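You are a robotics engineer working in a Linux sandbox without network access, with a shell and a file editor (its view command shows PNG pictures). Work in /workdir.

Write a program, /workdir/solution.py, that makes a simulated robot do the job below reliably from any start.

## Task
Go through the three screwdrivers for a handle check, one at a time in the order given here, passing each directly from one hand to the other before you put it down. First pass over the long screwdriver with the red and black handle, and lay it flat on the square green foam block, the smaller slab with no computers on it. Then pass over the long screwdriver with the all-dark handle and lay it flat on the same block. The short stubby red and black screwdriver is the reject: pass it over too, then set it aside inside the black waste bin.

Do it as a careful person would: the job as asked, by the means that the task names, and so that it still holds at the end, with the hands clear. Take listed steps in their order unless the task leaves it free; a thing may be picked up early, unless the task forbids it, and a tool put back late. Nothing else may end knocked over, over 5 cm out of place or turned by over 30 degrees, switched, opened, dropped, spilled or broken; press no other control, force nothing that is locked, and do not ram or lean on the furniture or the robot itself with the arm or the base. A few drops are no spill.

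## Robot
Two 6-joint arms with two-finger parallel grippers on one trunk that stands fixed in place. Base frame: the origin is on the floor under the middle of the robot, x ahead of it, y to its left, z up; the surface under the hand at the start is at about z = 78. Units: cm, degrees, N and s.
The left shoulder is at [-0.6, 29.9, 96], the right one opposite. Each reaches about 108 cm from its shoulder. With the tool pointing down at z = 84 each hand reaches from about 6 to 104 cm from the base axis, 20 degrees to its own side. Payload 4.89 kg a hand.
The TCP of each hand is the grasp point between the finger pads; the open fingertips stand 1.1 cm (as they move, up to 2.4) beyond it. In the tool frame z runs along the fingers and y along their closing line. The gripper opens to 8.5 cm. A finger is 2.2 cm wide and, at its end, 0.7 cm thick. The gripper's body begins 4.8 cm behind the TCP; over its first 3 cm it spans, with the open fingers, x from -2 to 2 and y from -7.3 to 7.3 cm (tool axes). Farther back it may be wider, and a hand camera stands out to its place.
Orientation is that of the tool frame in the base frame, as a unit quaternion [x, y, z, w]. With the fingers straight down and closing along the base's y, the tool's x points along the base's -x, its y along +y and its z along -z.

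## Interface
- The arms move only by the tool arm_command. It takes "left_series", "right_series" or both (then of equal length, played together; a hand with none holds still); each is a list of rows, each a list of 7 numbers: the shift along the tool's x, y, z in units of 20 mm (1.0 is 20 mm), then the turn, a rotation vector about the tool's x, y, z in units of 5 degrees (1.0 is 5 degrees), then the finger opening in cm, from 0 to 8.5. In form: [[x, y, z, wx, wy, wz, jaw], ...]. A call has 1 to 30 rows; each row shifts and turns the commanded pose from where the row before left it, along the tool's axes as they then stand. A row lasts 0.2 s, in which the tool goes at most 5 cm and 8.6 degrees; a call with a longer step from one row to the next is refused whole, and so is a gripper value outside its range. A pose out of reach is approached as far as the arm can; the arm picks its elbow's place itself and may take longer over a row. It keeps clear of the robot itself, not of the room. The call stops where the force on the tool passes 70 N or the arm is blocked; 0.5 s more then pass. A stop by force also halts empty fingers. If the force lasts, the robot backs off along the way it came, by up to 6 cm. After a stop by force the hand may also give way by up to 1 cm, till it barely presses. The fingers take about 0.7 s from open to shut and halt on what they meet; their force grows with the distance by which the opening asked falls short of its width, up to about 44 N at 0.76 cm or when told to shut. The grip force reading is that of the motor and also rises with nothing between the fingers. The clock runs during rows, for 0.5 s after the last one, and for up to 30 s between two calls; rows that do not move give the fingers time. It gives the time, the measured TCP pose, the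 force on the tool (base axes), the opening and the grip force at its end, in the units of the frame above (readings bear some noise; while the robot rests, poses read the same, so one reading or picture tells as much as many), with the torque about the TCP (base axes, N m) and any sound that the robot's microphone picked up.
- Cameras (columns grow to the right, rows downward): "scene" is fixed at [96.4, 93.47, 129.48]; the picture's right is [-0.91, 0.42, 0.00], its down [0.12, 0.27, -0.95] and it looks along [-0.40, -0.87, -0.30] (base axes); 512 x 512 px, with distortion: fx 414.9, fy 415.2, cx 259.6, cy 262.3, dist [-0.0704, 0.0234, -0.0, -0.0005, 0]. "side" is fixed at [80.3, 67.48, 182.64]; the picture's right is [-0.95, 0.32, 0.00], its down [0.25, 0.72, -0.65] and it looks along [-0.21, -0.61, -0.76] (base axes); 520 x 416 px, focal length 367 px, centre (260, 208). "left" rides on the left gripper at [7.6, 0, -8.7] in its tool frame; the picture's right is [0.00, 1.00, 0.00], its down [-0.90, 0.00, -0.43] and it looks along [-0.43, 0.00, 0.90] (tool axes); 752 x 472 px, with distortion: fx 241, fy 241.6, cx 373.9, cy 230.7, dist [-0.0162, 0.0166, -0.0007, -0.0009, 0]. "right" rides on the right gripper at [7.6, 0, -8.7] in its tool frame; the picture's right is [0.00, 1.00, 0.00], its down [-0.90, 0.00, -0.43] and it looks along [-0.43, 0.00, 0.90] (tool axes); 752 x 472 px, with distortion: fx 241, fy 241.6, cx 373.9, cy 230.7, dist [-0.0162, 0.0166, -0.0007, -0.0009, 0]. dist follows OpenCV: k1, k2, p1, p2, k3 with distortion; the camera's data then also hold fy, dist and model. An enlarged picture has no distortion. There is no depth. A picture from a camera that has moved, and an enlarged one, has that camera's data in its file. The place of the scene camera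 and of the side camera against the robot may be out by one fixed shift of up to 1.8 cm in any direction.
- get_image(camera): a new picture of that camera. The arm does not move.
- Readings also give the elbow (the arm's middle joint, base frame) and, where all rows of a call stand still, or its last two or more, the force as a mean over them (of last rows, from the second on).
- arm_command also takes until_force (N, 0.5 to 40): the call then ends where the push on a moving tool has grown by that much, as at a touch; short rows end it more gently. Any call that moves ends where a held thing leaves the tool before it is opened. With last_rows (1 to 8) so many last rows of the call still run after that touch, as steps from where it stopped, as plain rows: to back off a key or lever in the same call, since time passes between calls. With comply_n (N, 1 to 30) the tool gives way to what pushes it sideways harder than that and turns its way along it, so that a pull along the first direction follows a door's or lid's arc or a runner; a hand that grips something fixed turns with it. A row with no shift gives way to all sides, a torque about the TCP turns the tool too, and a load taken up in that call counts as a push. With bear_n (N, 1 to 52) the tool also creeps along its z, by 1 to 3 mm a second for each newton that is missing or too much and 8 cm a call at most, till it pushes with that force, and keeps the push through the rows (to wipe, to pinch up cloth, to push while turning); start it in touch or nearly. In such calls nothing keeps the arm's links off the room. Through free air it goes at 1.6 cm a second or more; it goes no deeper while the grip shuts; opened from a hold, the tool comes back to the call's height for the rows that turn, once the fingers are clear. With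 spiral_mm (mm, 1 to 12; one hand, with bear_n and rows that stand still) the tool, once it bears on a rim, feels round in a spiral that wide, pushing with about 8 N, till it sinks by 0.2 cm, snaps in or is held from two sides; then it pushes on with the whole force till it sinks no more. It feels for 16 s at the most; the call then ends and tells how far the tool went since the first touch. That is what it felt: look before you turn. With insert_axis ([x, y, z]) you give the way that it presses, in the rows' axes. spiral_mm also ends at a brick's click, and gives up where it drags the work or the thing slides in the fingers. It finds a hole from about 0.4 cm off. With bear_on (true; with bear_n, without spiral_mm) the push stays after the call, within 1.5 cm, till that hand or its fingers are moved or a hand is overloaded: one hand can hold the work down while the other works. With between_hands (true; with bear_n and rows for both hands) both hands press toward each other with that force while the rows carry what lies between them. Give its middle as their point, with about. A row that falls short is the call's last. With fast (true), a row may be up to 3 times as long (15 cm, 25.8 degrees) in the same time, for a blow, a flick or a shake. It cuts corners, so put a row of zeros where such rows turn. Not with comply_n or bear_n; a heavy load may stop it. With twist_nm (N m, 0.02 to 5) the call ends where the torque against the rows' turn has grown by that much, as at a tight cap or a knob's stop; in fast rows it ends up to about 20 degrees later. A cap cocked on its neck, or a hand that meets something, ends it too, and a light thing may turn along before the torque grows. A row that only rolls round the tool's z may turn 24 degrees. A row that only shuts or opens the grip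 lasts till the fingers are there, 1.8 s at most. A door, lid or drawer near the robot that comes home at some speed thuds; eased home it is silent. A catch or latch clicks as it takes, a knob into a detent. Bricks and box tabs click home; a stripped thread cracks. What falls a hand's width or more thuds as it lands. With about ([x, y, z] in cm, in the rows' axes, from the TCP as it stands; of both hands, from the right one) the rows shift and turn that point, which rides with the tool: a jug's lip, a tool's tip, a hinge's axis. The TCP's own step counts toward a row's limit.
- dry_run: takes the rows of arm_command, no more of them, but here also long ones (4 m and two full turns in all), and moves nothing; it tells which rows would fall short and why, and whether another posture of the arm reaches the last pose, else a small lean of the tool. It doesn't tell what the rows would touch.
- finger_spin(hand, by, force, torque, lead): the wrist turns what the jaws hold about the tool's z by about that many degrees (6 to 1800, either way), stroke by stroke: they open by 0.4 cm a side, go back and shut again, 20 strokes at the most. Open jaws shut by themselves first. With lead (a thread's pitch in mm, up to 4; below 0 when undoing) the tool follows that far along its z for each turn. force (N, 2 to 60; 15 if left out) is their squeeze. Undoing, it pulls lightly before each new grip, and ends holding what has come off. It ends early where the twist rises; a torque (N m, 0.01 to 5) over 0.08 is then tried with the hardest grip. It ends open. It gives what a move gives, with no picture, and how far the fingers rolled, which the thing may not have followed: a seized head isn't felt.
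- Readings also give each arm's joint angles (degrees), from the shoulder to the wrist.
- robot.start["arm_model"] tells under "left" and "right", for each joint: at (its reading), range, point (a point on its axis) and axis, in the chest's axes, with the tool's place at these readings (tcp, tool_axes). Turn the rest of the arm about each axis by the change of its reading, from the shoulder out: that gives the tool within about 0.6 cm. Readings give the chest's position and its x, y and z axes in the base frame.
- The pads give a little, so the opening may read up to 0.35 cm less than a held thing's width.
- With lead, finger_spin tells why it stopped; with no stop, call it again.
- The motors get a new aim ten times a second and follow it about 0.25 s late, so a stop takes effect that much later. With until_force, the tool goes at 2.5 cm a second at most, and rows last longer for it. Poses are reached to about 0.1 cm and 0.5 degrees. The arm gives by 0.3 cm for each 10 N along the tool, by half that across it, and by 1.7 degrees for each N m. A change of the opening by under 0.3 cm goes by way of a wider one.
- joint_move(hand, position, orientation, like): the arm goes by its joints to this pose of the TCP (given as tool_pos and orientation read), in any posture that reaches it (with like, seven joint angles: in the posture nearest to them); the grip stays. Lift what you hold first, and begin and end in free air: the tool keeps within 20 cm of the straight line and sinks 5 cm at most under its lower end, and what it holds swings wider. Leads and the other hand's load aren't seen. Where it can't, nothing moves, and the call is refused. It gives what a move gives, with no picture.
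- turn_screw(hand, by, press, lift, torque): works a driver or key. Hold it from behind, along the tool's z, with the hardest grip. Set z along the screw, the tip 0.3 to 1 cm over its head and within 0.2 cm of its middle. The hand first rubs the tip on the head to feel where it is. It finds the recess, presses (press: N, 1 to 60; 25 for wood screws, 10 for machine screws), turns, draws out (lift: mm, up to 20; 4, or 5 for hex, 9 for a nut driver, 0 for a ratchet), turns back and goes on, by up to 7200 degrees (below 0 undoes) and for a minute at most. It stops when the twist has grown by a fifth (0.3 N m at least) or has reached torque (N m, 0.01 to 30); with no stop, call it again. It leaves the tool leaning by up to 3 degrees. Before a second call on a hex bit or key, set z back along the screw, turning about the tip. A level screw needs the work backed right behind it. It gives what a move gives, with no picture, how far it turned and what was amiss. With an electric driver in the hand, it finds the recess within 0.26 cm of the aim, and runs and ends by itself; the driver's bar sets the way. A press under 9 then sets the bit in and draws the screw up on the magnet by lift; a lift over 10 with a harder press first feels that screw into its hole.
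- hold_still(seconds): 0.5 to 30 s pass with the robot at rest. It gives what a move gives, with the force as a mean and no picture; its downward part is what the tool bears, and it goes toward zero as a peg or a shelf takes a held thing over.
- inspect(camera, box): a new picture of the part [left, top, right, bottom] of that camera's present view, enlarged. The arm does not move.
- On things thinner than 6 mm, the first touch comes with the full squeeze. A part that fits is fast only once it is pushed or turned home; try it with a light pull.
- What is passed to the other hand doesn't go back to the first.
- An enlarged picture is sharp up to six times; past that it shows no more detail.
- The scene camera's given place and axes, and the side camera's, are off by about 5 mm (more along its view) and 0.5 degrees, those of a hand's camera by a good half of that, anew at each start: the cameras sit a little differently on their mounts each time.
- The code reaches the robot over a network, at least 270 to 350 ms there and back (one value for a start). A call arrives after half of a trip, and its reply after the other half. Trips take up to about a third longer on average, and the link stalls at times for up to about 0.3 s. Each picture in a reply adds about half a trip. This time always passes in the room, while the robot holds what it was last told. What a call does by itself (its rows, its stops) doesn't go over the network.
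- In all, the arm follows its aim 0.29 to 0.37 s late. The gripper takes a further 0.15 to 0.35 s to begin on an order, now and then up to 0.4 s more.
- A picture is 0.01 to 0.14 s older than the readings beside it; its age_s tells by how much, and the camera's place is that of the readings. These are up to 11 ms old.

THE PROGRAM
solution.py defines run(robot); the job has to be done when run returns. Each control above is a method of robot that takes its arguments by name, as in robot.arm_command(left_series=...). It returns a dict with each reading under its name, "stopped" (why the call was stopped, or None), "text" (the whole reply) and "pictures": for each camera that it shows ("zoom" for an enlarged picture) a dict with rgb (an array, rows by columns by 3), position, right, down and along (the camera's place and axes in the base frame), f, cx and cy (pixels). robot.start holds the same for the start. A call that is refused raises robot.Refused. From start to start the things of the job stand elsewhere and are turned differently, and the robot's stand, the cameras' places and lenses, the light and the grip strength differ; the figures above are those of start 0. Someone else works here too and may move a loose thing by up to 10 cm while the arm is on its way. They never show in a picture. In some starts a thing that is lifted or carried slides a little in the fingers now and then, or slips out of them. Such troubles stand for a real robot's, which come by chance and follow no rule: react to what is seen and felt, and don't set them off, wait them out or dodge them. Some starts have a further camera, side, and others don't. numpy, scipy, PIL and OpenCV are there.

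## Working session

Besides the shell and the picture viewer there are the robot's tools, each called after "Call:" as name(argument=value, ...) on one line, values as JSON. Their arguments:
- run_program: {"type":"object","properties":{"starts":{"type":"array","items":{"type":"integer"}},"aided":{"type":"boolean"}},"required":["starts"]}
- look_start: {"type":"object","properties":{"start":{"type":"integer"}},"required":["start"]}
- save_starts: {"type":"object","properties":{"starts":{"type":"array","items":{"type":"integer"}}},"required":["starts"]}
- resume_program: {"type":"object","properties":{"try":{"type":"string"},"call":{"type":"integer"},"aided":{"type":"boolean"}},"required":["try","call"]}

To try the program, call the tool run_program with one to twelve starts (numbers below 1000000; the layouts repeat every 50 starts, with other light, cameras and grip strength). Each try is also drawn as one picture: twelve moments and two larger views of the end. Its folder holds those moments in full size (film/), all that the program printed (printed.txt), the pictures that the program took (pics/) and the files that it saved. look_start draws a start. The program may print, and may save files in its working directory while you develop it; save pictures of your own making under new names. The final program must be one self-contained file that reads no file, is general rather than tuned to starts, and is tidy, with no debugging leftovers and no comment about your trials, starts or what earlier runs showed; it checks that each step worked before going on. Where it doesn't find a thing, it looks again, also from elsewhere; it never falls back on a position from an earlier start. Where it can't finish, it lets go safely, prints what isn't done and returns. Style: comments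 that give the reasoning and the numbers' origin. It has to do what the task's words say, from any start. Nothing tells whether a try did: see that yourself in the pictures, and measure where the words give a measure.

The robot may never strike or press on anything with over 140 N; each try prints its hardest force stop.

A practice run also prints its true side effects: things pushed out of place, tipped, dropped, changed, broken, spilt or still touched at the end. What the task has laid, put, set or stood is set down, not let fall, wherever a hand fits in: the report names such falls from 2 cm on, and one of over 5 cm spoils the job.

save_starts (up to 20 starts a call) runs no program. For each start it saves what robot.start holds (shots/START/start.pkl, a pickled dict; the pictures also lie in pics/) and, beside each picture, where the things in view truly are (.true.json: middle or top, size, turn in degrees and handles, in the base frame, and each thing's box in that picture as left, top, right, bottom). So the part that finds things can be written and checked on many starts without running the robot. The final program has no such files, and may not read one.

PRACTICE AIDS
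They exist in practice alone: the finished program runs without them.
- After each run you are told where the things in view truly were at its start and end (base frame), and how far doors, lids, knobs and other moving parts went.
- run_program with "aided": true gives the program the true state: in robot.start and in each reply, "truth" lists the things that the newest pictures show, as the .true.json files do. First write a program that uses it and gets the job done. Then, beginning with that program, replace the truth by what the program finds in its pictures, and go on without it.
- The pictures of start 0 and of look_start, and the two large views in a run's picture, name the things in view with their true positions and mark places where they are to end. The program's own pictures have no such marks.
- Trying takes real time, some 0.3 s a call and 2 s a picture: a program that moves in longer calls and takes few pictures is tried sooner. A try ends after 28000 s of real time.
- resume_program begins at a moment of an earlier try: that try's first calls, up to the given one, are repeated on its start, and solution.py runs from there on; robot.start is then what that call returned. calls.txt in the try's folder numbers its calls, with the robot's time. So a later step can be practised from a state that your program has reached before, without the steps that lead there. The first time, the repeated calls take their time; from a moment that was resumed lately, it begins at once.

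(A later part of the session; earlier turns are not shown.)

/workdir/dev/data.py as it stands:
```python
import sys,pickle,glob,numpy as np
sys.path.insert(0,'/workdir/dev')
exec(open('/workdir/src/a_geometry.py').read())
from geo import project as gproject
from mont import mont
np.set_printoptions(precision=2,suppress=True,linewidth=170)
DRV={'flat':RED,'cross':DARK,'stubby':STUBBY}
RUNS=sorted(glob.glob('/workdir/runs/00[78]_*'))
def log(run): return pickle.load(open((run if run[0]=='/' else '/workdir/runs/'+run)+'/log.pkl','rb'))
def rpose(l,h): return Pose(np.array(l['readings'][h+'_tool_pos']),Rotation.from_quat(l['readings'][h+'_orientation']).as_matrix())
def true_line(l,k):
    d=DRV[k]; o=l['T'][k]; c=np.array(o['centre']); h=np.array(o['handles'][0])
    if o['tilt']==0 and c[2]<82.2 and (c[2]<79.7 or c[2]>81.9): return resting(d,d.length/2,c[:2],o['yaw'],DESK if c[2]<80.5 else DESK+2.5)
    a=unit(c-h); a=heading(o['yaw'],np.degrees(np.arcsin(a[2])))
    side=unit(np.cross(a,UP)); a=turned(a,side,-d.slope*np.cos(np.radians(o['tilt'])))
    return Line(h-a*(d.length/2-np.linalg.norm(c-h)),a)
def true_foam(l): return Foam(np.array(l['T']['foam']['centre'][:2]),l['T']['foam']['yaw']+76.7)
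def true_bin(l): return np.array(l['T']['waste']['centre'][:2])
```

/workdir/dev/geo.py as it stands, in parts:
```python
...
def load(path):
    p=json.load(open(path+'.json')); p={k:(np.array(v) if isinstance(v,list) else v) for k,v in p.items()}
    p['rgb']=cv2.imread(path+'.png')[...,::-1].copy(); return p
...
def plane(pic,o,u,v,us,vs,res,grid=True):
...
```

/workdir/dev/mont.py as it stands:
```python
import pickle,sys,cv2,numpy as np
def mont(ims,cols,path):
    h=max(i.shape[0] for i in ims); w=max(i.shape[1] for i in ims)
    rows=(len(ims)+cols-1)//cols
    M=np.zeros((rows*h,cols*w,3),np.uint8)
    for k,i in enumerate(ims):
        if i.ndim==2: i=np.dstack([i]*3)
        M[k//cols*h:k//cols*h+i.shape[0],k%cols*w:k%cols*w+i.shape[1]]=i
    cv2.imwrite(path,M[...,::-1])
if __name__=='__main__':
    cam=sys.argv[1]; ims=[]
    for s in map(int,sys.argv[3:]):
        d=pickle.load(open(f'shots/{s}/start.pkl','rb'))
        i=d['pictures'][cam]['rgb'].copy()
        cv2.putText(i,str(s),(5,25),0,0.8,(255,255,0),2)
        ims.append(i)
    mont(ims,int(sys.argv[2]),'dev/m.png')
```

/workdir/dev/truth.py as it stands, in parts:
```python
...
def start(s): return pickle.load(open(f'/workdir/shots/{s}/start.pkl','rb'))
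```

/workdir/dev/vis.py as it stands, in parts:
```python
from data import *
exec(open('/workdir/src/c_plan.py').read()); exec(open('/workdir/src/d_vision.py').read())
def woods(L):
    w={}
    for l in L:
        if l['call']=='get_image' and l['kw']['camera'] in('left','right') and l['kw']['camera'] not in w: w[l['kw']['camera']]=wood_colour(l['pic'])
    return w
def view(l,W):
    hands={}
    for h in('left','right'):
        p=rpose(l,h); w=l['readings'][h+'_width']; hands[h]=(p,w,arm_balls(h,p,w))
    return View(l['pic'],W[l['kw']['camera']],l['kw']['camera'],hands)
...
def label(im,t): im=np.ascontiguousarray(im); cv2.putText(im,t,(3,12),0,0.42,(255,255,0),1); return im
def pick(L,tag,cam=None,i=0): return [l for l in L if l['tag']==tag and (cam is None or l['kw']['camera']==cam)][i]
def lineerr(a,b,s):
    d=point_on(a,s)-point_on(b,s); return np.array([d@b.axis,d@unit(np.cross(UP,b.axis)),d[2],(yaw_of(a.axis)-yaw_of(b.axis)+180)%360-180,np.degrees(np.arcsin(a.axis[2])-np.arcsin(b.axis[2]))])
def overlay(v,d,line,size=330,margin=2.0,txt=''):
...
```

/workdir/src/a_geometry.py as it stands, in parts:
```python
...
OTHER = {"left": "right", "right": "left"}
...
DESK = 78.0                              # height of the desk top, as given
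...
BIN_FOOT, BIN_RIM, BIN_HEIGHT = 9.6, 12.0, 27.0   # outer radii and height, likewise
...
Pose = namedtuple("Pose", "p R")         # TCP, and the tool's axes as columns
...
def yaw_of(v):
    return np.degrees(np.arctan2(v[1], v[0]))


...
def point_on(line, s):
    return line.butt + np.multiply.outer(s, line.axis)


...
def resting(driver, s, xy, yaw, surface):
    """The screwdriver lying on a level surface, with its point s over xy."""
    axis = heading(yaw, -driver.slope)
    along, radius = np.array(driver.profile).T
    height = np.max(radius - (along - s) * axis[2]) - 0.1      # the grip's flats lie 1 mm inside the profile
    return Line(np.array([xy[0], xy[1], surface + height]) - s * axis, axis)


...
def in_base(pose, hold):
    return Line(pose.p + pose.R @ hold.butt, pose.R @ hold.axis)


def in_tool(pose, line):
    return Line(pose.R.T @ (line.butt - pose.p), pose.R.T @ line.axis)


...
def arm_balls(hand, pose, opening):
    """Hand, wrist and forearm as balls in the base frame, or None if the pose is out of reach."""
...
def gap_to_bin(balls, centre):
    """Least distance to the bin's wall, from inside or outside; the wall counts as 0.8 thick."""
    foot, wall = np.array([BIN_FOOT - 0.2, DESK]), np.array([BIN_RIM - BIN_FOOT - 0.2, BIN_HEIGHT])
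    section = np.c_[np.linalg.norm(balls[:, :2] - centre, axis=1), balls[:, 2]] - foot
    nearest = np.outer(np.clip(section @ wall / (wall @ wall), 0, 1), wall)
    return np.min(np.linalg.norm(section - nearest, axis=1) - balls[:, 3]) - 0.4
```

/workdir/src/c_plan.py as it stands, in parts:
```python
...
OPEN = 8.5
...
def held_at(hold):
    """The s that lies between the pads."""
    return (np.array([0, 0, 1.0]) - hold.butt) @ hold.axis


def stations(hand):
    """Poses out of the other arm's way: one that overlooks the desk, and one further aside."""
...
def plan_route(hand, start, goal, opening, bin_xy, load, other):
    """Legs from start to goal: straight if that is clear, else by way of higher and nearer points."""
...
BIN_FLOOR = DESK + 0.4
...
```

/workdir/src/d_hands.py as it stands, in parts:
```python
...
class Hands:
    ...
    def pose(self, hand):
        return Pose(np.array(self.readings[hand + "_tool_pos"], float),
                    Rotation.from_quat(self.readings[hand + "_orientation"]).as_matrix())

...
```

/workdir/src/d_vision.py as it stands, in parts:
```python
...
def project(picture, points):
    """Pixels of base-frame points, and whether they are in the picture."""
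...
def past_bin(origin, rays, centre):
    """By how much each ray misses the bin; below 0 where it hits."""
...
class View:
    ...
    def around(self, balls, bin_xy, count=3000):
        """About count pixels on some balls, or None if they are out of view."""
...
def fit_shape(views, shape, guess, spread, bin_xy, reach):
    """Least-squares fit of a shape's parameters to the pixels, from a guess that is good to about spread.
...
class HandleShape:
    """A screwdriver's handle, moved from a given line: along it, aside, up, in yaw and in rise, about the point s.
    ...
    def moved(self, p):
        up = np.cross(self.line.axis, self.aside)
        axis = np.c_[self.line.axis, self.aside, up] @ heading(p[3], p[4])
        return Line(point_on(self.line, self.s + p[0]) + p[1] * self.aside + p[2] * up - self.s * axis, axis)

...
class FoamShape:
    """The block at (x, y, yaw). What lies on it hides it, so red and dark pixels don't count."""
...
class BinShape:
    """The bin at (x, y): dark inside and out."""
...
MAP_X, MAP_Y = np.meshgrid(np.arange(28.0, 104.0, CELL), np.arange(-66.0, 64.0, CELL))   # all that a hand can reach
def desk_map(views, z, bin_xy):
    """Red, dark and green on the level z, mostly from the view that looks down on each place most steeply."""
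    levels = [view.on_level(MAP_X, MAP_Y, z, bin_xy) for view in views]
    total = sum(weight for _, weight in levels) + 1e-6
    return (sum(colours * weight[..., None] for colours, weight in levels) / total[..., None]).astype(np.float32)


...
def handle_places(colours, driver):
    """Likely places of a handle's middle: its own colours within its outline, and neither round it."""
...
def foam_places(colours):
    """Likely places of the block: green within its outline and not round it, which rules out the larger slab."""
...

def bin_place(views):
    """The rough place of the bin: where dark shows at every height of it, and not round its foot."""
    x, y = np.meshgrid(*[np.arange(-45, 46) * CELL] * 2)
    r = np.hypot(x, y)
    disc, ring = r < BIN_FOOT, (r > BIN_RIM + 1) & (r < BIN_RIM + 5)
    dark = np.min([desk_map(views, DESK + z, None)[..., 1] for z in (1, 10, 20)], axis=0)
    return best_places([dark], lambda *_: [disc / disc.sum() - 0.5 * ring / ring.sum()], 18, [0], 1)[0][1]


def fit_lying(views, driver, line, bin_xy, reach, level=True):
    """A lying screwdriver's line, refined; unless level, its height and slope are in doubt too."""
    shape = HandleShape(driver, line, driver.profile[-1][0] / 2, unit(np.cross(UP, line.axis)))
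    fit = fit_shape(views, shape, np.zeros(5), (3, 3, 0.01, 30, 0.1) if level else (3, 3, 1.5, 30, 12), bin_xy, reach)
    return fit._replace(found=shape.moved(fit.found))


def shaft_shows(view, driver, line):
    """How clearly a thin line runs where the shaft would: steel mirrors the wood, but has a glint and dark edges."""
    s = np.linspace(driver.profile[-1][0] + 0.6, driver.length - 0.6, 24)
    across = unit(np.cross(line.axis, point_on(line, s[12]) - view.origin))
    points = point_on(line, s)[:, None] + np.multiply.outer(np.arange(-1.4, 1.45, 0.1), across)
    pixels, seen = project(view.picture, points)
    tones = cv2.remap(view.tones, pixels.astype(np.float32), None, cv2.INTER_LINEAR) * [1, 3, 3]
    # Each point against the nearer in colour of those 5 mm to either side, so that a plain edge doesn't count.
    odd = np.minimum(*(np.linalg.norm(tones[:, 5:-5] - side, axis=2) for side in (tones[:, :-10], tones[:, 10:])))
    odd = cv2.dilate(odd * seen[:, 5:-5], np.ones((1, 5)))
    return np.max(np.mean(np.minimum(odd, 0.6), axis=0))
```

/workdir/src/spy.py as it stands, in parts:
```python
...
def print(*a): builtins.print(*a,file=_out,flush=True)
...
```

View /workdir/dev/m.png

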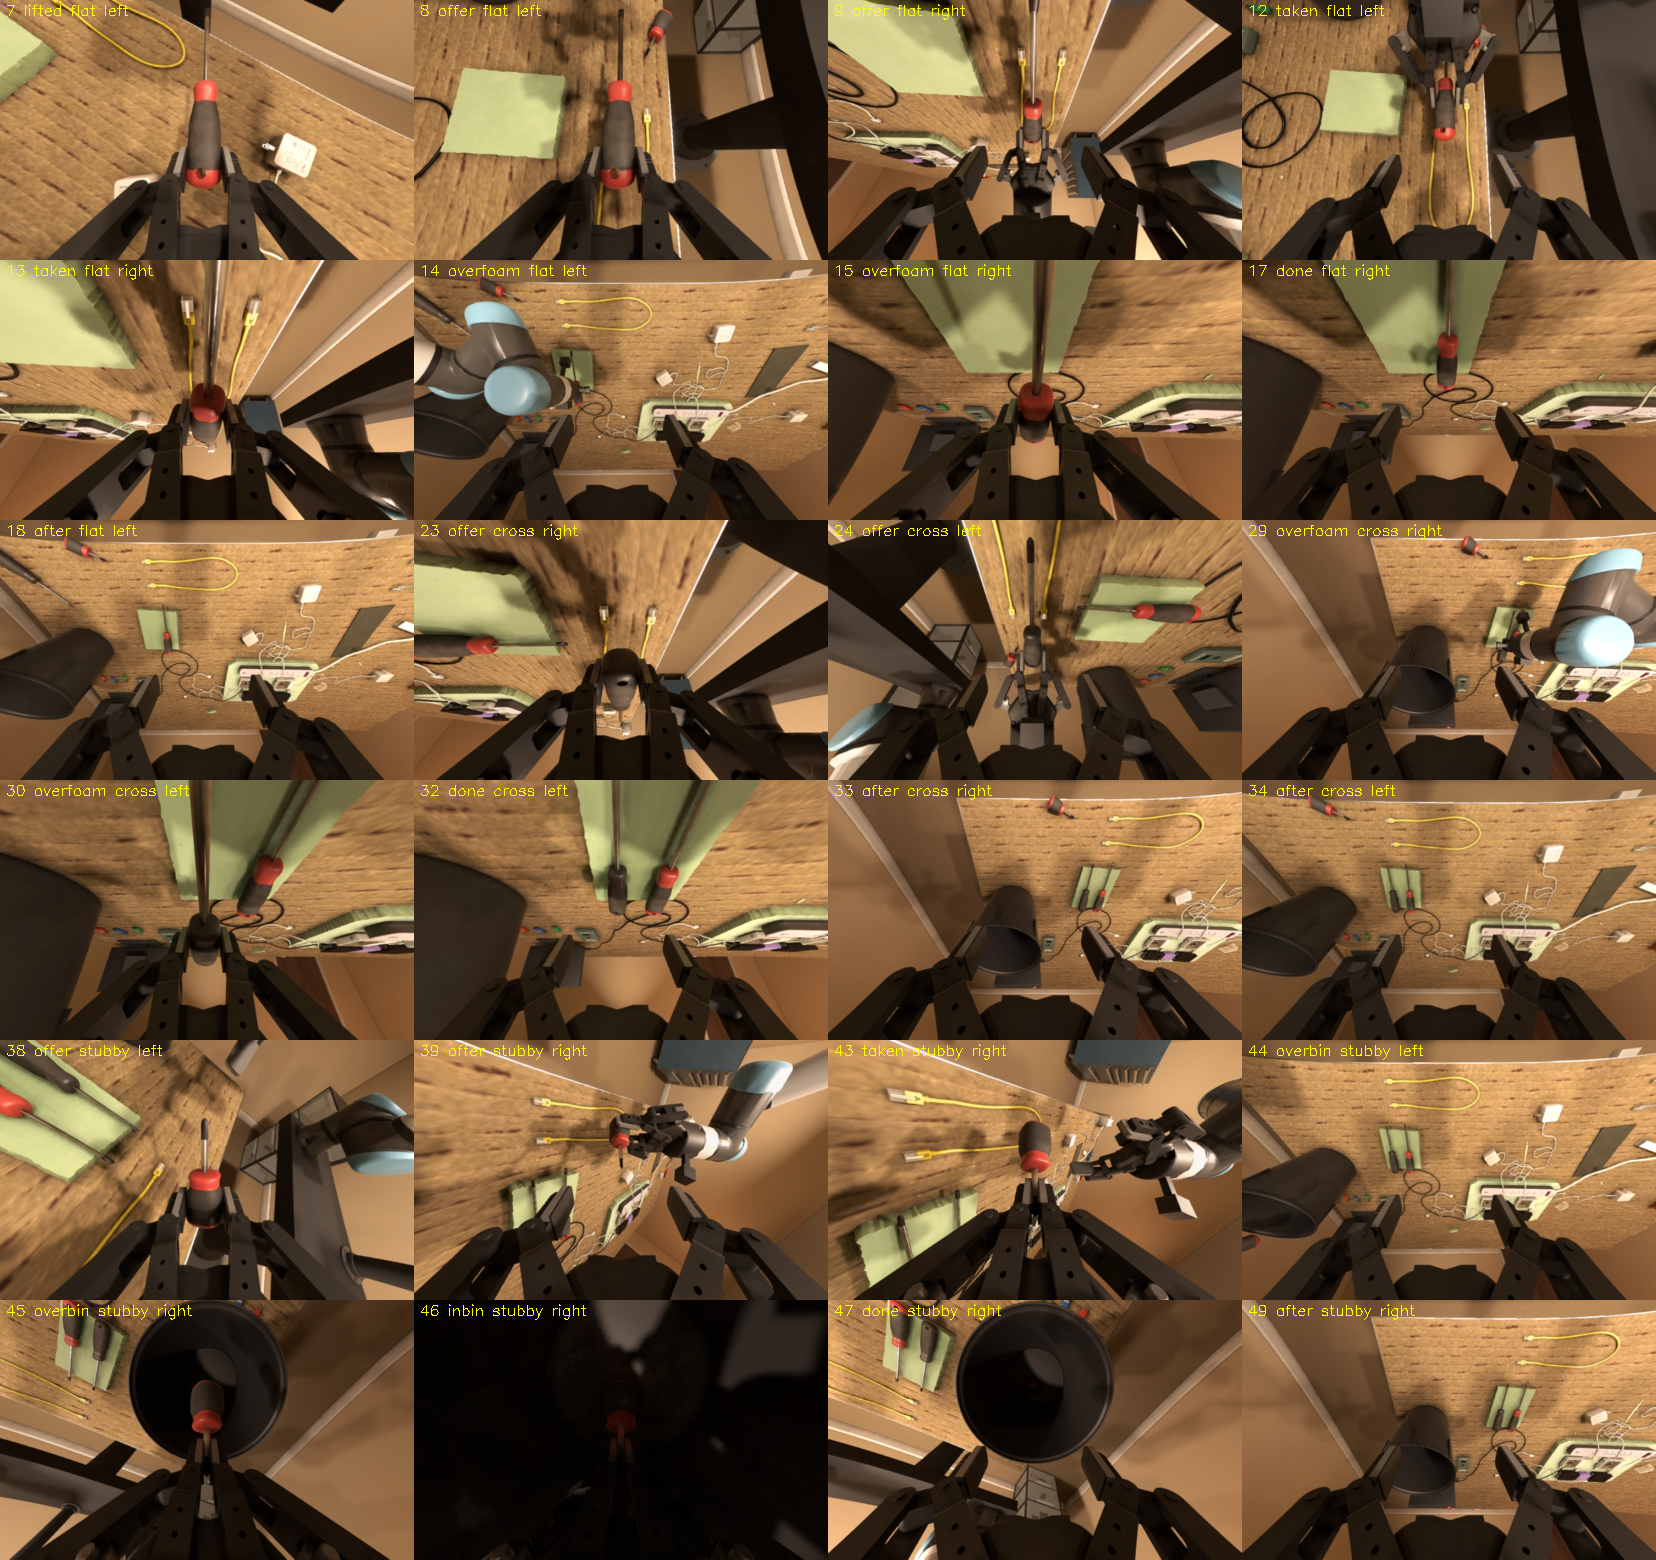

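```bash
cd /workdir && cat > dev/t_along.py <<'E'
from vis import *
rng=np.random.default_rng(0); R=[]
for run in RUNS[int(sys.argv[1])::2]:
    L=log(run); W=woods(L)
    for k,d in list(DRV.items())[:2]:
        l=pick(L,'hover '+k,i=-1); v=view(l,W); tl=true_line(l,k); end=d.profile[-1][0]
        f=fit_lying([v],d,resting(d,end/2,point_on(tl,end/2)[:2]+rng.normal(size=2)*0.7,yaw_of(tl.axis)+rng.normal()*4,DESK),true_bin(l),1.5)
        o=v.origin-point_on(tl,end/2); e=lineerr(f.found,tl,3)
        R.append((k,round(o@tl.axis,1),round(o[2],1),e[[0,1,3]],round(f.match,2),overlay(v,d,f.found,260,txt=run[-3:]+' %.2f'%e[0])))
pickle.dump(R,open('/tmp/e%s.pkl'%sys.argv[1],'wb'))
E
cd dev; python t_along.py 0 & python t_along.py 1; wait; python -c "
from data import *
R=sum([pickle.load(open('/tmp/e%d.pkl'%i,'rb')) for i in(0,1)],[])
R.sort(key=lambda r:(r[0],r[1]))
for r in R: print(*r[:5])
R.sort(key=lambda r:-abs(r[3][0]))
mont([r[5] for r in R[:10]],5,'m.png')
"
```

```text
cross -19.4 14.0 [-0.36  0.32 -1.94] 0.67
cross -17.7 17.6 [-0.62  0.17 -0.26] 0.9
cross -17.6 17.8 [-0.38  0.14 -0.2 ] 0.88
cross -17.6 17.9 [-0.12  0.2  -0.27] 0.82
cross -17.6 17.6 [-0.64  0.31 -0.13] 0.82
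cross -17.5 17.9 [-0.77 -0.2   2.08] 0.81
cross -17.5 17.9 [ 0.13 -0.24 -0.76] 0.79
cross -17.4 17.7 [-0.66  0.04 -0.38] 0.9
cross -17.3 17.5 [ 0.38 -0.08 -0.16] 0.89
cross -16.6 19.5 [-0.59 -0.2   0.24] 0.81
cross -16.2 19.6 [-0.39  0.18 -1.51] 0.84
cross -14.9 21.0 [-0.38  0.18 -0.65] 0.9
cross -9.0 24.3 [-0.37 -0.28  0.59] 0.84
cross 12.0 19.4 [-0.23  0.17 -0.01] 0.86
cross 13.4 18.0 [0.2  0.25 1.18] 0.81
cross 13.4 17.8 [ 0.47 -0.1  -0.78] 0.86
cross 13.6 17.8 [ 0.24 -0.16 -0.73] 0.87
cross 13.8 17.8 [ 0.08  0.05 -0.11] 0.87
flat -18.0 17.9 [-0.98  0.09 -0.66] 0.82
flat -17.8 17.9 [-0.67  0.11  0.21] 0.85
flat -17.8 17.9 [-0.52 -0.1  -1.44] 0.87
flat -17.8 18.0 [-0.4   0.12  0.22] 0.87
flat -17.7 17.8 [-0.46  0.1   0.35] 0.83
flat -17.6 17.9 [-0.05 -0.33  0.11] 0.84
flat -17.6 17.9 [-0.2   0.15 -0.25] 0.84
flat -17.5 17.9 [-0.16  0.05 -0.9 ] 0.86
flat -17.5 17.9 [-0.58 -0.33 -0.03] 0.85
flat -17.5 17.8 [-0.07  0.08 -0.03] 0.86
flat -17.5 17.9 [-0.64  0.22 -0.34] 0.88
flat -16.5 19.8 [-0.33 -0.1  -0.17] 0.87
flat -16.4 19.6 [-0.31  0.24  0.06] 0.86
flat -14.7 21.1 [-0.75  0.06 -0.17] 0.87
flat -8.7 24.5 [ 0.06 -0.26 -0.03] 0.89
flat -6.9 25.0 [-0.13  0.04 -0.34] 0.89
flat -6.9 24.8 [-0.77  0.3  -0.73] 0.87
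flat 13.4 17.6 [-0.12  0.15 -0.38] 0.81
```

View /workdir/dev/m.png

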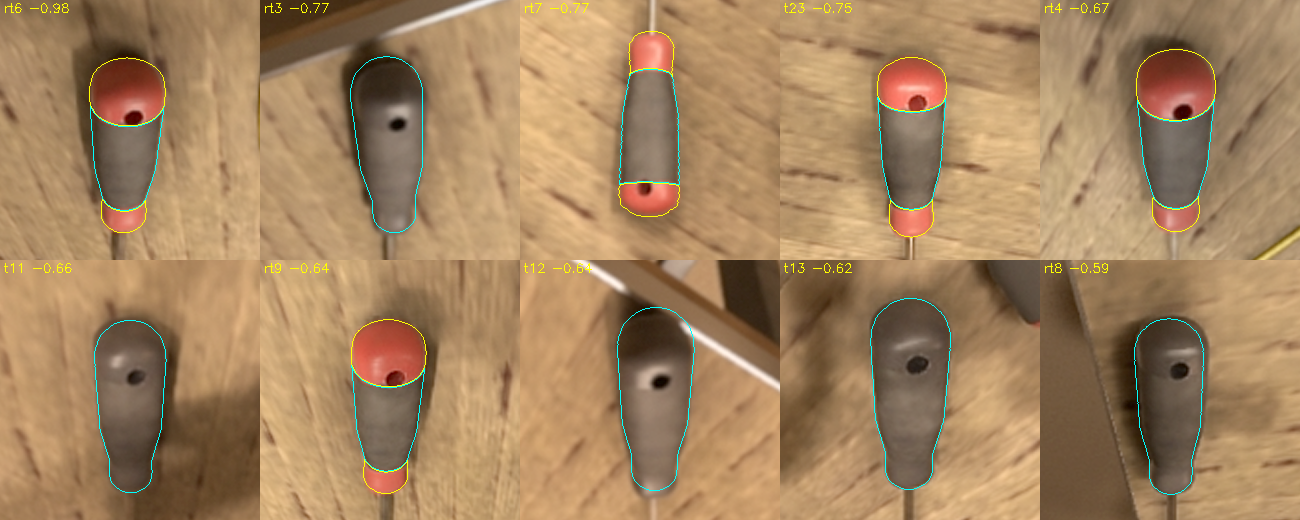

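```bash
cd /workdir && grep -v "^start\|^survey\|^after\|^{\|   z " runs/008_start11/out.txt | cut -c1-170; grep -v "^start\|^survey\|^after\|^{\|   z " runs/007_start2/out.txt | cut -c1-170 | head -12; cat runs/008_start11/printed.txt | cut -c1-300 | head -20; ls runs/008_start11
```

```text
== flat
   lifted left t 31.3 grip pt off [ 0.1  -0.    0.15] axis off [-0.    0.01 -0.  ] tilt 1 w 3.23
   offer left t 46.0 grip pt off [0.05 0.01 0.34] axis off [0.02 0.   0.05] tilt 9 w 3.14
   shift [ 0.03 -0.13 -0.22]
   taker err [0.06 0.13 0.1 ]
   both left t 56.5 grip pt off [ 0.06 -0.    0.33] axis off [0.02 0.   0.05] tilt 9 w 3.14
   both right t 56.5 grip pt off [ 0.37 -0.    0.17] axis off [ 0.03 -0.    0.04] tilt 9 w 3.22
   taken right t 64.3 grip pt off [0.4  0.03 0.2 ] axis off [ 0.02 -0.    0.04] tilt 9 w 3.22
   overfoam right t 75.7 grip pt off [0.32 0.02 0.12] axis off [0.05 0.   0.08] tilt 11 w 3.22
   ! 39 83.3 stopped in row 15 (right hand): the force on the tool changed by as much as was asked; the commanded pose now  [] 8.51 3.22
   down right t 84.9 grip pt off [0.29 0.02 0.2 ] axis off [ 0.03 -0.01  0.05] tilt 10 w 3.22
== cross
   lifted right t 120.7 grip pt off [ 0.11  0.04 -0.  ] axis off [-0.   -0.02 -0.01] tilt 1 w 3.39
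   offer right t 131.5 grip pt off [0.13 0.08 0.  ] axis off [ 0.   -0.02 -0.  ] tilt 0 w 3.39
   shift [-0.04 -0.14 -0.05]
   taker err [ 0.06 -0.04 -0.05]
   both right t 142.2 grip pt off [ 0.13 -0.03 -0.01] axis off [-0.  0. -0.] tilt 1 w 3.39
   both left t 142.2 grip pt off [-0.1  -0.    0.05] axis off [-0.  0. -0.] tilt 1 w 3.23
   taken left t 150.2 grip pt off [-0.1   0.    0.02] axis off [-0.    0.02 -0.  ] tilt 1 w 3.23
   overfoam left t 159.9 grip pt off [-0.06 -0.06  0.02] axis off [0.01 0.01 0.02] tilt 1 w 3.23
   ! 80 167.6 stopped in row 15 (left hand): the force on the tool changed by as much as was asked; the commanded pose now l [] 3.15 8.52
   down left t 169.2 grip pt off [-0.08  0.03  0.12] axis off [-0.    0.01 -0.  ] tilt 4 w 3.15
== stubby
   lifted left t 205.5 grip pt off [0.08 0.01 0.19] axis off [ 0.    0.01 -0.  ] tilt 0 w 3.58
   offer left t 214.5 grip pt off [-0.01  0.01  0.11] axis off [ 0.01 -0.07 -0.09] tilt 54 w 3.58
   shift [0.4  0.13 0.03]
   taker err [ 0.06  0.02 -0.09]
   both left t 225.2 grip pt off [ 0.07 -0.03  0.2 ] axis off [ 0.01 -0.05 -0.11] tilt 53 w 3.58
   both right t 225.2 grip pt off [-0.36  0.3  -0.08] axis off [-0.08  0.07  0.06] tilt 53 w 0.57
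   taken right t 233.7 grip pt off [-0.31  0.3  -0.04] axis off [-0.08  0.05  0.07] tilt 52 w 0.57
   overbin right t 260.4 grip pt off [ 0.17  0.74 -0.54] axis off [ 0.03  0.13 -0.01] tilt 105 w 0.57
   inbin right t 272.9 grip pt off [ 0.2   0.66 -0.57] axis off [ 0.04  0.11 -0.02] tilt 106 w 0.57
calls.txt
film
film.png
log.pkl
out.txt
pics
printed.txt
solution.py
trace.pklgrep: runs/007_start2/out.txt: No such file or directory
```

```bash
cd /workdir && python - <<'E'
s=open('src/d_vision.py').read()
a=s.index('def bin_place(views):'); b=s.index('def fit_lying(')
s=s[:a]+'''def bin_place(views):
    """The rough place of the bin: where its outline would be dark within and not round about."""
    patches = [view.around(np.array([[66.0, 0.0, DESK, 80.0]]), None) for view in views]

    def score(xy):
        miss = np.concatenate([past_bin(patch.origin, patch.rays, xy) for patch in patches])
        inside, ring = trust & (miss < 0), trust & (miss > 1.5) & (miss < 5)
        return dark[inside].sum() / (inside.sum() + 20) - dark[ring].sum() / (ring.sum() + 20)

    dark = np.concatenate([patch.colours[:, 1] for patch in patches])
    trust = np.concatenate([patch.trust[:, 1] & (patch.rays[:, 2] < -0.1) for patch in patches])
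    return max(np.c_[MAP_X[::8, ::8].ravel(), MAP_Y[::8, ::8].ravel()], key=score)


'''+s[b:]
s=s.replace('''def shaft_shows(''','''def fit_held(views, driver, pose, hold, pitches):
    """The hold as it is seen. Between flat pads a thing can only slide and pitch in their plane."""
    shape = HandleShape(driver, in_base(pose, hold), held_at(hold), pose.R[:, 1])
    fit = max((fit_shape(views, shape, (0, 0, 0, 0, pitch), (1.5, 0.3, 1.0, 2, 15), None, 1.2) for pitch in pitches),
              key=lambda fit: fit.match)
    return fit._replace(found=in_tool(pose, shape.moved(fit.found)))


def shaft_shows(''')
open('src/d_vision.py','w').write(s)
E
cat > dev/t_bin.py <<'E'
from vis import *
import time
for run in RUNS[int(sys.argv[1])::2]:
    L=log(run); W=woods(L); l=L[0]; t=time.time()
    V=[view(L[0],W),view(L[1],W)]
    b0=bin_place(V); B=fit_shape(V,BinShape(),b0,(10,10),None,5); b=B.found
    out=f'{run[-7:]} bin {b0-true_bin(l)} {b-true_bin(l)} m{B.match:.2f} {time.time()-t:.1f}s'
    l=pick(L,'overbin stubby','right'); v=view(l,W); v2=view(pick(L,'overbin stubby','left'),W)
    for vv in([v],[v2],[v,v2]):
        B=fit_shape(vv,BinShape(),true_bin(l)+[3,-3],(10,10),None,5); out+=f' | {B.found-true_bin(l)} m{B.match:.2f}'
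    print(out)
E
cd dev; python t_bin.py 0 & python t_bin.py 1; wait
```

```text
_start1 bin [ 1.5 -1.3] [-0.09 -0.6 ] m0.89 2.7s | [-0.08 -0.17] m0.91 | [ 0.02 -1.64] m0.94 | [-0.14 -0.64] m0.93
_start3 bin [-0.4  0.1] [ 0.32 -0.04] m0.89 2.7s | [ 0.19 -0.03] m0.91 | [ 0.15 -0.  ] m0.93 | [ 0.17 -0.03] m0.92
_start5 bin [-0.7  0.2] [-0.21 -0.25] m0.88 2.5s | [0.15 0.52] m0.88 | [-0.53  0.16] m0.92 | [-0.31  0.39] m0.91
start11 bin [-1.7  0.7] [-0.15 -0.41] m0.87 2.6s | [0.38 0.2 ] m0.91 | [ 0.05 -0.99] m0.91 | [ 0.03 -0.27] m0.90
start13 bin [0.4 0.1] [-0.18  0.52] m0.89 2.6s | [ 0.28 -0.03] m0.91 | [-0.23  0.63] m0.92 | [0.1  0.13] m0.91
start15 bin [-1.3  0.4] [ 0.24 -0.45] m0.90 2.8s | [-0.01 -0.  ] m0.90 | [ 0.01 -0.14] m0.91 | [-0.02 -0.03] m0.91
start33 bin [ 0.3 -1.5] [ 0.63 -0.76] m0.90 2.5s | [-0.07 -0.26] m0.88 | [ 0.5  -1.03] m0.94 | [ 0.2  -0.51] m0.92
_start7 bin [-0.8  0.6] [ 0.57 -0.35] m0.90 2.5s | [ 0.28 -0.01] m0.92 | [ 0.58 -0.68] m0.91 | [ 0.38 -0.18] m0.91
_start9 bin [0.8 1.1] [0.06 0.15] m0.90 2.5s | [ 0.25 -0.03] m0.92 | [ 0.21 -0.38] m0.90 | [ 0.2  -0.14] m0.90
_start0 bin [-0.8  1.5] [-0.06 -0.08] m0.91 2.8s | [ 0.02 -0.09] m0.92 | [ 0.05 -0.7 ] m0.93 | [-0.   -0.25] m0.93
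_start2 bin [1.4 0.5] [ 0.28 -0.2 ] m0.92 2.6s | [0.21 0.06] m0.91 | [ 0.14 -0.23] m0.91 | [ 0.13 -0.06] m0.92
_start4 bin [-0.  -0.3] [ 0.3  -0.13] m0.90 2.6s | [-0.03 -0.2 ] m0.91 | [ 0.26 -0.03] m0.92 | [ 0.15 -0.12] m0.92
start10 bin [1. 1.] [-0.14 -0.14] m0.90 2.6s | [0.51 0.08] m0.92 | [-0.05 -0.92] m0.93 | [ 0.07 -0.34] m0.92
start12 bin [-1.4  0.6] [ 0.44 -0.37] m0.87 2.6s | [0.1  0.05] m0.90 | [ 0.34 -1.18] m0.91 | [ 0.05 -0.44] m0.90
start14 bin [ 1.4 -1.6] [ 0.79 -0.79] m0.91 2.6s | [-0.65 -0.32] m0.88 | [ 1.03 -1.9 ] m0.94 | [ 0.19 -0.77] m0.92
start23 bin [-1.6  1.1] [-0.41 -0.27] m0.91 2.8s | [ 0.41 -0.2 ] m0.90 | [-0.41 -0.5 ] m0.92 | [-0.11 -0.42] m0.90
_start6 bin [ 0.8 -1.4] [-0.24 -0.4 ] m0.91 2.5s | [0.12 0.15] m0.90 | [-0.45 -0.57] m0.92 | [-0.34 -0.23] m0.91
_start8 bin [-1.5 -0.3] [-0.01 -0.1 ] m0.91 2.4s | [0.36 0.57] m0.89 | [-0.08 -0.26] m0.94 | [0.05 0.25] m0.93
```

```bash
cd /workdir/dev && cat > t_held.py <<'E'
from vis import *
import time
rng=np.random.default_rng(0); E={}; ims=[]
def herr(a,b,s):
    d=point_on(a,s)-point_on(b,s); up=np.cross(b.axis,[0,1,0]); return [d@b.axis,d[1],d@up,np.degrees(np.arcsin(a.axis@up))]
for run in RUNS[int(sys.argv[1])::2]:
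    L=log(run); W=woods(L)
    for k,d in DRV.items():
        g=d.giver; r=OTHER[g]
        for tag,h,cams in(('lifted',g,[g]),('offer',g,[g,r]),('taken',r,[g,r]),('overbin' if k=='stubby' else 'overfoam',r,[r])):
            ls=[pick(L,tag+' '+k,c,i=-1) for c in cams]; V=[view(l,W) for l in ls]; P=rpose(ls[0],h); th=in_tool(P,true_line(ls[-1],k)); s=held_at(th)
            sh=HandleShape(d,th,s,np.array([0,1.,0])); guess=sh.moved(np.array([.4,0,.3,0,5])*rng.normal(size=5))
            t=time.time(); f=fit_held(V,d,P,guess,(0,))
            e=herr(f.found,th,s); cam='tip' if th.axis[0]>0 else 'butt'; pos='rear' if s<4.4 else 'front'
            E.setdefault((k,tag,cam,pos),[]).append([*e,f.match,f.seen])
pickle.dump(E,open('/tmp/e%s.pkl'%sys.argv[1],'wb'))
E
cat > summ.py <<'E'
import pickle,numpy as np
np.set_printoptions(precision=2,suppress=True,linewidth=200)
A,B=[pickle.load(open('/tmp/e%d.pkl'%i,'rb')) for i in(0,1)]
f=lambda v:' '.join('%5.2f'%x if abs(x)<10 else '%5.0f'%x for x in v)
for k in sorted(set(A)|set(B)):
    e=np.array(A.get(k,[])+B.get(k,[])); print('%-30s'%' '.join(k),'%2d'%len(e),'|',f(e.mean(0)),'|',f(e.min(0)),'|',f(e.max(0)))
E
python t_held.py 0 & python t_held.py 1; wait; python summ.py
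```

```text
cross lifted butt rear         12 | -0.07  0.00  0.15  2.92  0.81    12 | -0.63 -0.35 -0.45 -6.42  0.66  6.66 |  0.72  0.33  0.80    20  0.92    22
cross lifted tip front          5 |  0.13  0.04 -0.64    15  0.90    18 | -0.12 -0.18 -1.37 -2.85  0.86    11 |  0.43  0.18  0.09    30  0.93    22
cross lifted tip rear           1 | -0.36  0.03 -0.14  3.42  0.85    27 | -0.36  0.03 -0.14  3.42  0.85    27 | -0.36  0.03 -0.14  3.42  0.85    27
cross offer butt rear          12 | -0.27  0.03  0.37 -1.79  0.78    20 | -0.99 -0.12  0.00 -3.89  0.73    16 |  0.17  0.17  0.74  0.91  0.82    24
cross offer tip front           5 | -0.00 -0.01 -0.03  1.65  0.83    16 | -0.17 -0.15 -0.29  0.28  0.81    15 |  0.26  0.09  0.21  3.93  0.85    17
cross offer tip rear            1 | -0.36  0.00 -0.06  1.17  0.85    27 | -0.36  0.00 -0.06  1.17  0.85    27 | -0.36  0.00 -0.06  1.17  0.85    27
cross overfoam butt rear        5 | -0.13 -0.07  0.26  1.76  0.78    11 | -0.47 -0.42 -0.08   -11  0.66  6.16 |  0.44  0.07  0.74    21  0.88    17
cross overfoam tip front       13 | -0.21  0.02 -0.75  7.41  0.87    15 | -0.80 -0.19 -1.77 -3.34  0.74  9.15 |  0.42  0.24 -0.00    24  0.92    20
cross taken butt rear           5 | -0.06  0.02  0.14  0.21  0.83    20 | -0.27 -0.02 -0.10 -0.71  0.81    19 |  0.18  0.08  0.27  1.73  0.84    23
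cross taken tip front          13 | -0.35  0.01 -0.13  2.60  0.83    18 | -0.96 -0.11 -0.45  0.04  0.80    15 |  0.02  0.21  0.10  5.34  0.87    25
flat lifted butt rear          14 |  0.03  0.03 -0.02 -0.15  0.81    13 | -0.60 -0.26 -0.46 -1.84  0.71    10 |  0.37  0.24  0.31  1.74  0.87    19
flat lifted tip front           1 | -0.41 -0.02  0.12 -0.73  0.83    16 | -0.41 -0.02  0.12 -0.73  0.83    16 | -0.41 -0.02  0.12 -0.73  0.83    16
flat lifted tip rear            3 | -0.24  0.00  0.08 -0.49  0.89    30 | -0.72 -0.16 -0.26 -1.51  0.87    29 |  0.19  0.19  0.33  1.31  0.90    30
flat offer butt rear           14 | -0.01  0.03 -0.00  1.12  0.80    20 | -0.40 -0.11 -0.54 -0.60  0.75    16 |  0.40  0.22  0.29  2.74  0.84    21
flat offer tip front            1 | -0.35 -0.14  0.20  0.64  0.82    17 | -0.35 -0.14  0.20  0.64  0.82    17 | -0.35 -0.14  0.20  0.64  0.82    17
flat offer tip rear             3 | -0.23  0.00  0.21 -1.22  0.82    30 | -0.61 -0.14 -0.03 -2.28  0.78    29 | -0.03  0.11  0.55  0.13  0.84    31
flat overfoam butt rear         1 | -0.32  0.02 -0.22 -2.26  0.82  8.92 | -0.32  0.02 -0.22 -2.26  0.82  8.92 | -0.32  0.02 -0.22 -2.26  0.82  8.92
flat overfoam tip front        17 | -0.35  0.04 -0.01  4.47  0.82    15 | -1.28 -0.16 -1.20 -1.58  0.76  9.79 |  0.19  0.21  0.57    32  0.89    24
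flat taken butt rear            1 | -0.21  0.08 -0.15  0.20  0.82    22 | -0.21  0.08 -0.15  0.20  0.82    22 | -0.21  0.08 -0.15  0.20  0.82    22
flat taken tip front           17 | -0.18  0.00  0.01  0.23  0.80    21 | -0.62 -0.17 -0.36 -0.80  0.72    17 |  0.33  0.17  0.45  1.18  0.86    29
stubby lifted butt rear         3 | -0.10  0.07  0.17  0.15  0.88    14 | -0.28  0.02  0.09 -0.99  0.88    14 |  0.11  0.17  0.31  1.16  0.88    15
stubby lifted tip rear         15 | -0.01  0.02 -0.26  1.83  0.83    15 | -0.55 -0.14 -0.57 -0.51  0.75    15 |  0.34  0.18  0.05  5.66  0.89    16
stubby offer butt rear          3 | -0.13  0.06  0.22 -3.13  0.74    14 | -0.31  0.01  0.14 -5.21  0.73    14 | -0.01  0.15  0.27 -1.96  0.75    14
stubby offer tip rear          15 | -0.04  0.18 -0.28  9.01  0.78    16 | -0.45 -0.21 -0.60  4.47  0.70    15 |  0.20  0.35 -0.01    14  0.85    16
stubby overbin butt front      18 |  1.65 -0.30  3.49   -50  0.68    31 |  1.36 -0.40  2.69   -61  0.48    23 |  1.93 -0.13  4.28   -41  0.75    38
stubby taken butt front        18 | -0.09 -0.05  0.47  4.66  0.77    16 | -0.48 -0.23 -0.44 -0.70  0.68    16 |  0.15  0.20  1.42    14  0.81    17
```

```bash
cd /workdir/dev && cat > t_foam.py <<'E'
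from vis import *
import time
rng=np.random.default_rng(0); E={}; ims=[]
for run in RUNS[int(sys.argv[1])::2]:
    L=log(run); W=woods(L)
    for k,d in list(DRV.items())[:2]:
        g=d.giver; r=OTHER[g]
        for name,tag,cams in(('own','overfoam',[r]),('both','overfoam',[g,r]),('after','after',[g,r])):
            ls=[pick(L,tag+' '+k,c,i=-1) for c in cams]; V=[view(l,W) for l in ls]; tf=true_foam(ls[0])
            f=fit_shape(V,FoamShape(),np.r_[tf.xy,tf.yaw]+rng.normal(size=3)*[1,1,4],(5,5,30),true_bin(ls[0]),2.5)
            E.setdefault((k,'foam',name),[]).append([*(f.found[:2]-tf.xy),f.found[2]-tf.yaw,f.match,f.seen])
        for tag,cams in(('done',[r]),('after',[g,r])):
            ls=[pick(L,tag+' '+k,c,i=-1) for c in cams]; V=[view(l,W) for l in ls]; tl=true_line(ls[-1],k); end=d.profile[-1][0]
            f=fit_lying(V,d,resting(d,end/2,point_on(tl,end/2)[:2]+rng.normal(size=2)*0.7,yaw_of(tl.axis)+rng.normal()*4,DESK+2.5),true_bin(ls[0]),1.5)
            E.setdefault((k,'laid',tag),[]).append([*lineerr(f.found,tl,3)[[0,1,3]],f.match,f.seen])
        P=handle_places(desk_map(V,DESK+4.1,true_bin(ls[0])),d)
        e=[np.linalg.norm(p[1]-point_on(tl,end/2)[:2]) for p in P]
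        E.setdefault((k,'search'),[]).append([min(e),np.argmin(e),P[0][0],P[1][0]])
        Q=foam_places(desk_map(V,DESK+2.5,true_bin(ls[0])))
        E.setdefault((k,'fsearch'),[]).append([np.linalg.norm(Q[0][1]-tf.xy),Q[0][0],Q[1][0]])
pickle.dump(E,open('/tmp/e%s.pkl'%sys.argv[1],'wb'))
E
python t_foam.py 0 & python t_foam.py 1; wait; python summ.py
```

```text
cross foam after               18 | -0.29 -0.06 -0.14  0.85   253 | -0.83 -0.66 -1.48  0.82   212 |  0.61  0.42  0.95  0.89   297
cross foam both                18 | -0.23  0.05 -0.07  0.85   254 | -0.89 -0.35 -1.24  0.81   177 |  0.60  0.63  1.46  0.87   343
cross foam own                 18 | -0.03  0.10  0.27  0.85   235 | -1.09 -0.39 -1.13  0.81   138 |  1.09  0.94  2.61  0.89   345
cross fsearch                  18 |  1.03  0.73  0.37 |  0.54  0.68  0.28 |  1.70  0.81  0.46
cross laid after               18 | -0.31 -0.03  0.63  0.70    37 | -1.20 -0.39 -1.03  0.48    26 |  0.31  0.57  4.98  0.76    46
cross laid done                18 | -0.34  0.05 -0.59  0.85    20 | -1.29 -0.26 -1.36  0.75    15 |  0.37  0.38  0.15  0.92    26
cross search                   18 |  0.48  0.00  0.75  0.49 |  0.17  0.00  0.58  0.43 |  0.87  0.00  0.83  0.66
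flat foam after                18 | -0.25 -0.03 -0.07  0.88   274 | -0.80 -0.67 -1.30  0.84   227 |  0.64  0.41  0.97  0.90   334
flat foam both                 18 | -0.22  0.14  0.22  0.88   274 | -1.12 -0.39 -1.12  0.84   174 |  0.62  0.97  3.15  0.90   368
flat foam own                  18 | -0.13  0.23  0.22  0.88   271 | -0.74 -0.44 -0.68  0.82   177 |  0.49  1.13  2.06  0.92   362
flat fsearch                   18 |  0.97  0.83  0.39 |  0.28  0.80  0.34 |  1.73  0.88  0.54
flat laid after                18 | -0.24  0.06  0.04  0.68    39 | -0.80 -0.63 -4.44  0.58    21 |  0.20  0.77  3.70  0.72    51
flat laid done                 18 | -0.06 -0.02 -0.49  0.77    22 | -0.81 -0.30 -1.43  0.71    17 |  0.45  0.31  0.83  0.83    26
flat search                    18 |  0.57  0.00  0.68  0.32 |  0.20  0.00  0.45  0.24 |  1.25  0.00  0.79  0.46
```

```bash
cd /workdir/dev && cat > t_inbin.py <<'E'
from vis import *
ims=[]
for run in RUNS:
    L=log(run); l=pick(L,'done stubby'); tl=true_line(l,'stubby'); px=project(l['pic'],np.append(true_bin(l),DESK+1))[0].astype(int)
    u,v=np.maximum(px-60,0); im=l['pic']['rgb'][v:v+120,u:u+120]; im=cv2.resize((255*np.clip(im/70.,0,1)**0.8).astype(np.uint8),None,fx=2,fy=2,interpolation=cv2.INTER_CUBIC)
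    ims.append(label(im,run[-3:]+' %.0f'%np.linalg.norm(point_on(tl,2.7)[:2]-true_bin(l))))
mont(ims,6,'m.png')
E
python t_inbin.py
```

```text
(no output)
```

View /workdir/dev/m.png

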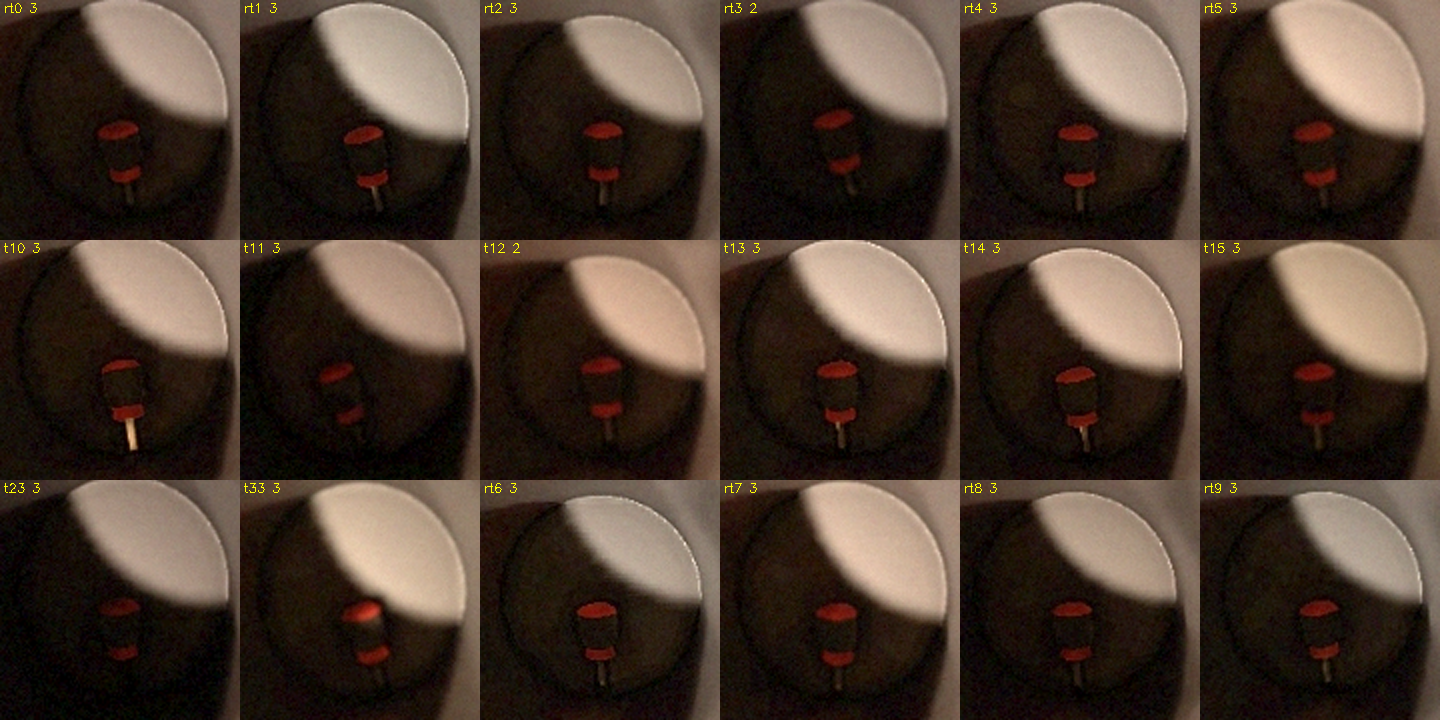

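```bash
cd /workdir && cat >> src/d_vision.py <<'E'


def red_in_bin(view, bin_xy):
    """The area (cm^2) of the bin's floor that is redder than the rest; it is too dark there for the usual colours."""
    x, y = np.meshgrid(*[np.arange(-BIN_FOOT, BIN_FOOT, 0.2)] * 2)
    pixels, seen = project(view.picture, np.dstack([x + bin_xy[0], y + bin_xy[1], np.full_like(x, BIN_FLOOR + 1.7)]))
    warmth = cv2.remap(view.tones, pixels.astype(np.float32), None, cv2.INTER_LINEAR)[..., 1]
    warmth = warmth[seen & (np.hypot(x, y) < BIN_FOOT - 0.5)]
    return np.sum(warmth > np.median(warmth) + 0.3) * 0.2 ** 2
E
cd dev; cat > t_inbin.py <<'E'
from vis import *
out=[]
for run in RUNS:
    L=log(run); W=woods(L); l=pick(L,'done stubby'); tl=true_line(l,'stubby'); a=red_in_bin(view(l,W),true_bin(l))
    # paint the stubby out with the floor beside it
    l=dict(l); l['pic']=dict(l['pic']); im=l['pic']['rgb'].copy(); u,v=project(l['pic'],point_on(tl,2.7))[0].astype(int)
    im[v-24:v+24,u-17:u+17]=im[v-24:v+24,u-45:u-11][:,::-1]*0+np.median(im[v-20:v,u-34:u-18].reshape(-1,3),0).astype(np.uint8); l['pic']['rgb']=im
    out.append('%.1f/%.1f'%(a,red_in_bin(view(l,W),true_bin(l))))
print(*out)
E
python t_inbin.py
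cat > t_start.py <<'E'
from vis import *
import json
g=[]
for s in range(40):
    st=pickle.load(open(f'/workdir/shots/{s}/start.pkl','rb')); T=[o for f in glob.glob(f'/workdir/shots/{s}/pics/*scene*.true.json') for o in (lambda j:j if isinstance(j,list) else j.get('things',j))(json.load(open(f)))]
    b=np.array([o for o in T if o['name']=='waste bin'][0]['centre'][:2]); P={h:Pose(np.array(st[h+'_tool_pos']),Rotation.from_quat(st[h+'_orientation']).as_matrix()) for h in OTHER}
    row=[]
    for h in('right','left'):
        legs=plan_route(h,P[h],stations(h)[0],OPEN,None,None,arm_balls(OTHER[h],P[OTHER[h]],OPEN))
        row.append(min(gap_to_bin(arm_balls(h,p,OPEN),b) for leg in legs for p in leg) if legs else -99); row.append(P[h].p[2]); P[h]=stations(h)[0]
    g.append(row+list(b))
g=np.array(g); print(g.min(0),g.max(0))
E
python t_start.py
```

```text
9.7/0.0 10.8/0.0 10.6/0.0 10.2/0.0 10.6/0.0 11.6/0.0 8.6/0.0 7.4/0.0 10.8/0.0 10.3/0.0 9.2/0.0 10.6/0.0 7.2/0.0 12.0/0.0 9.9/0.0 10.7/0.0 9.2/0.0 9.8/0.0
[ 17.28 124.09  37.55 124.06  70.9  -44.7 ] [ 27.86 135.9   55.23 131.87  87.1  -22.1 ]
```

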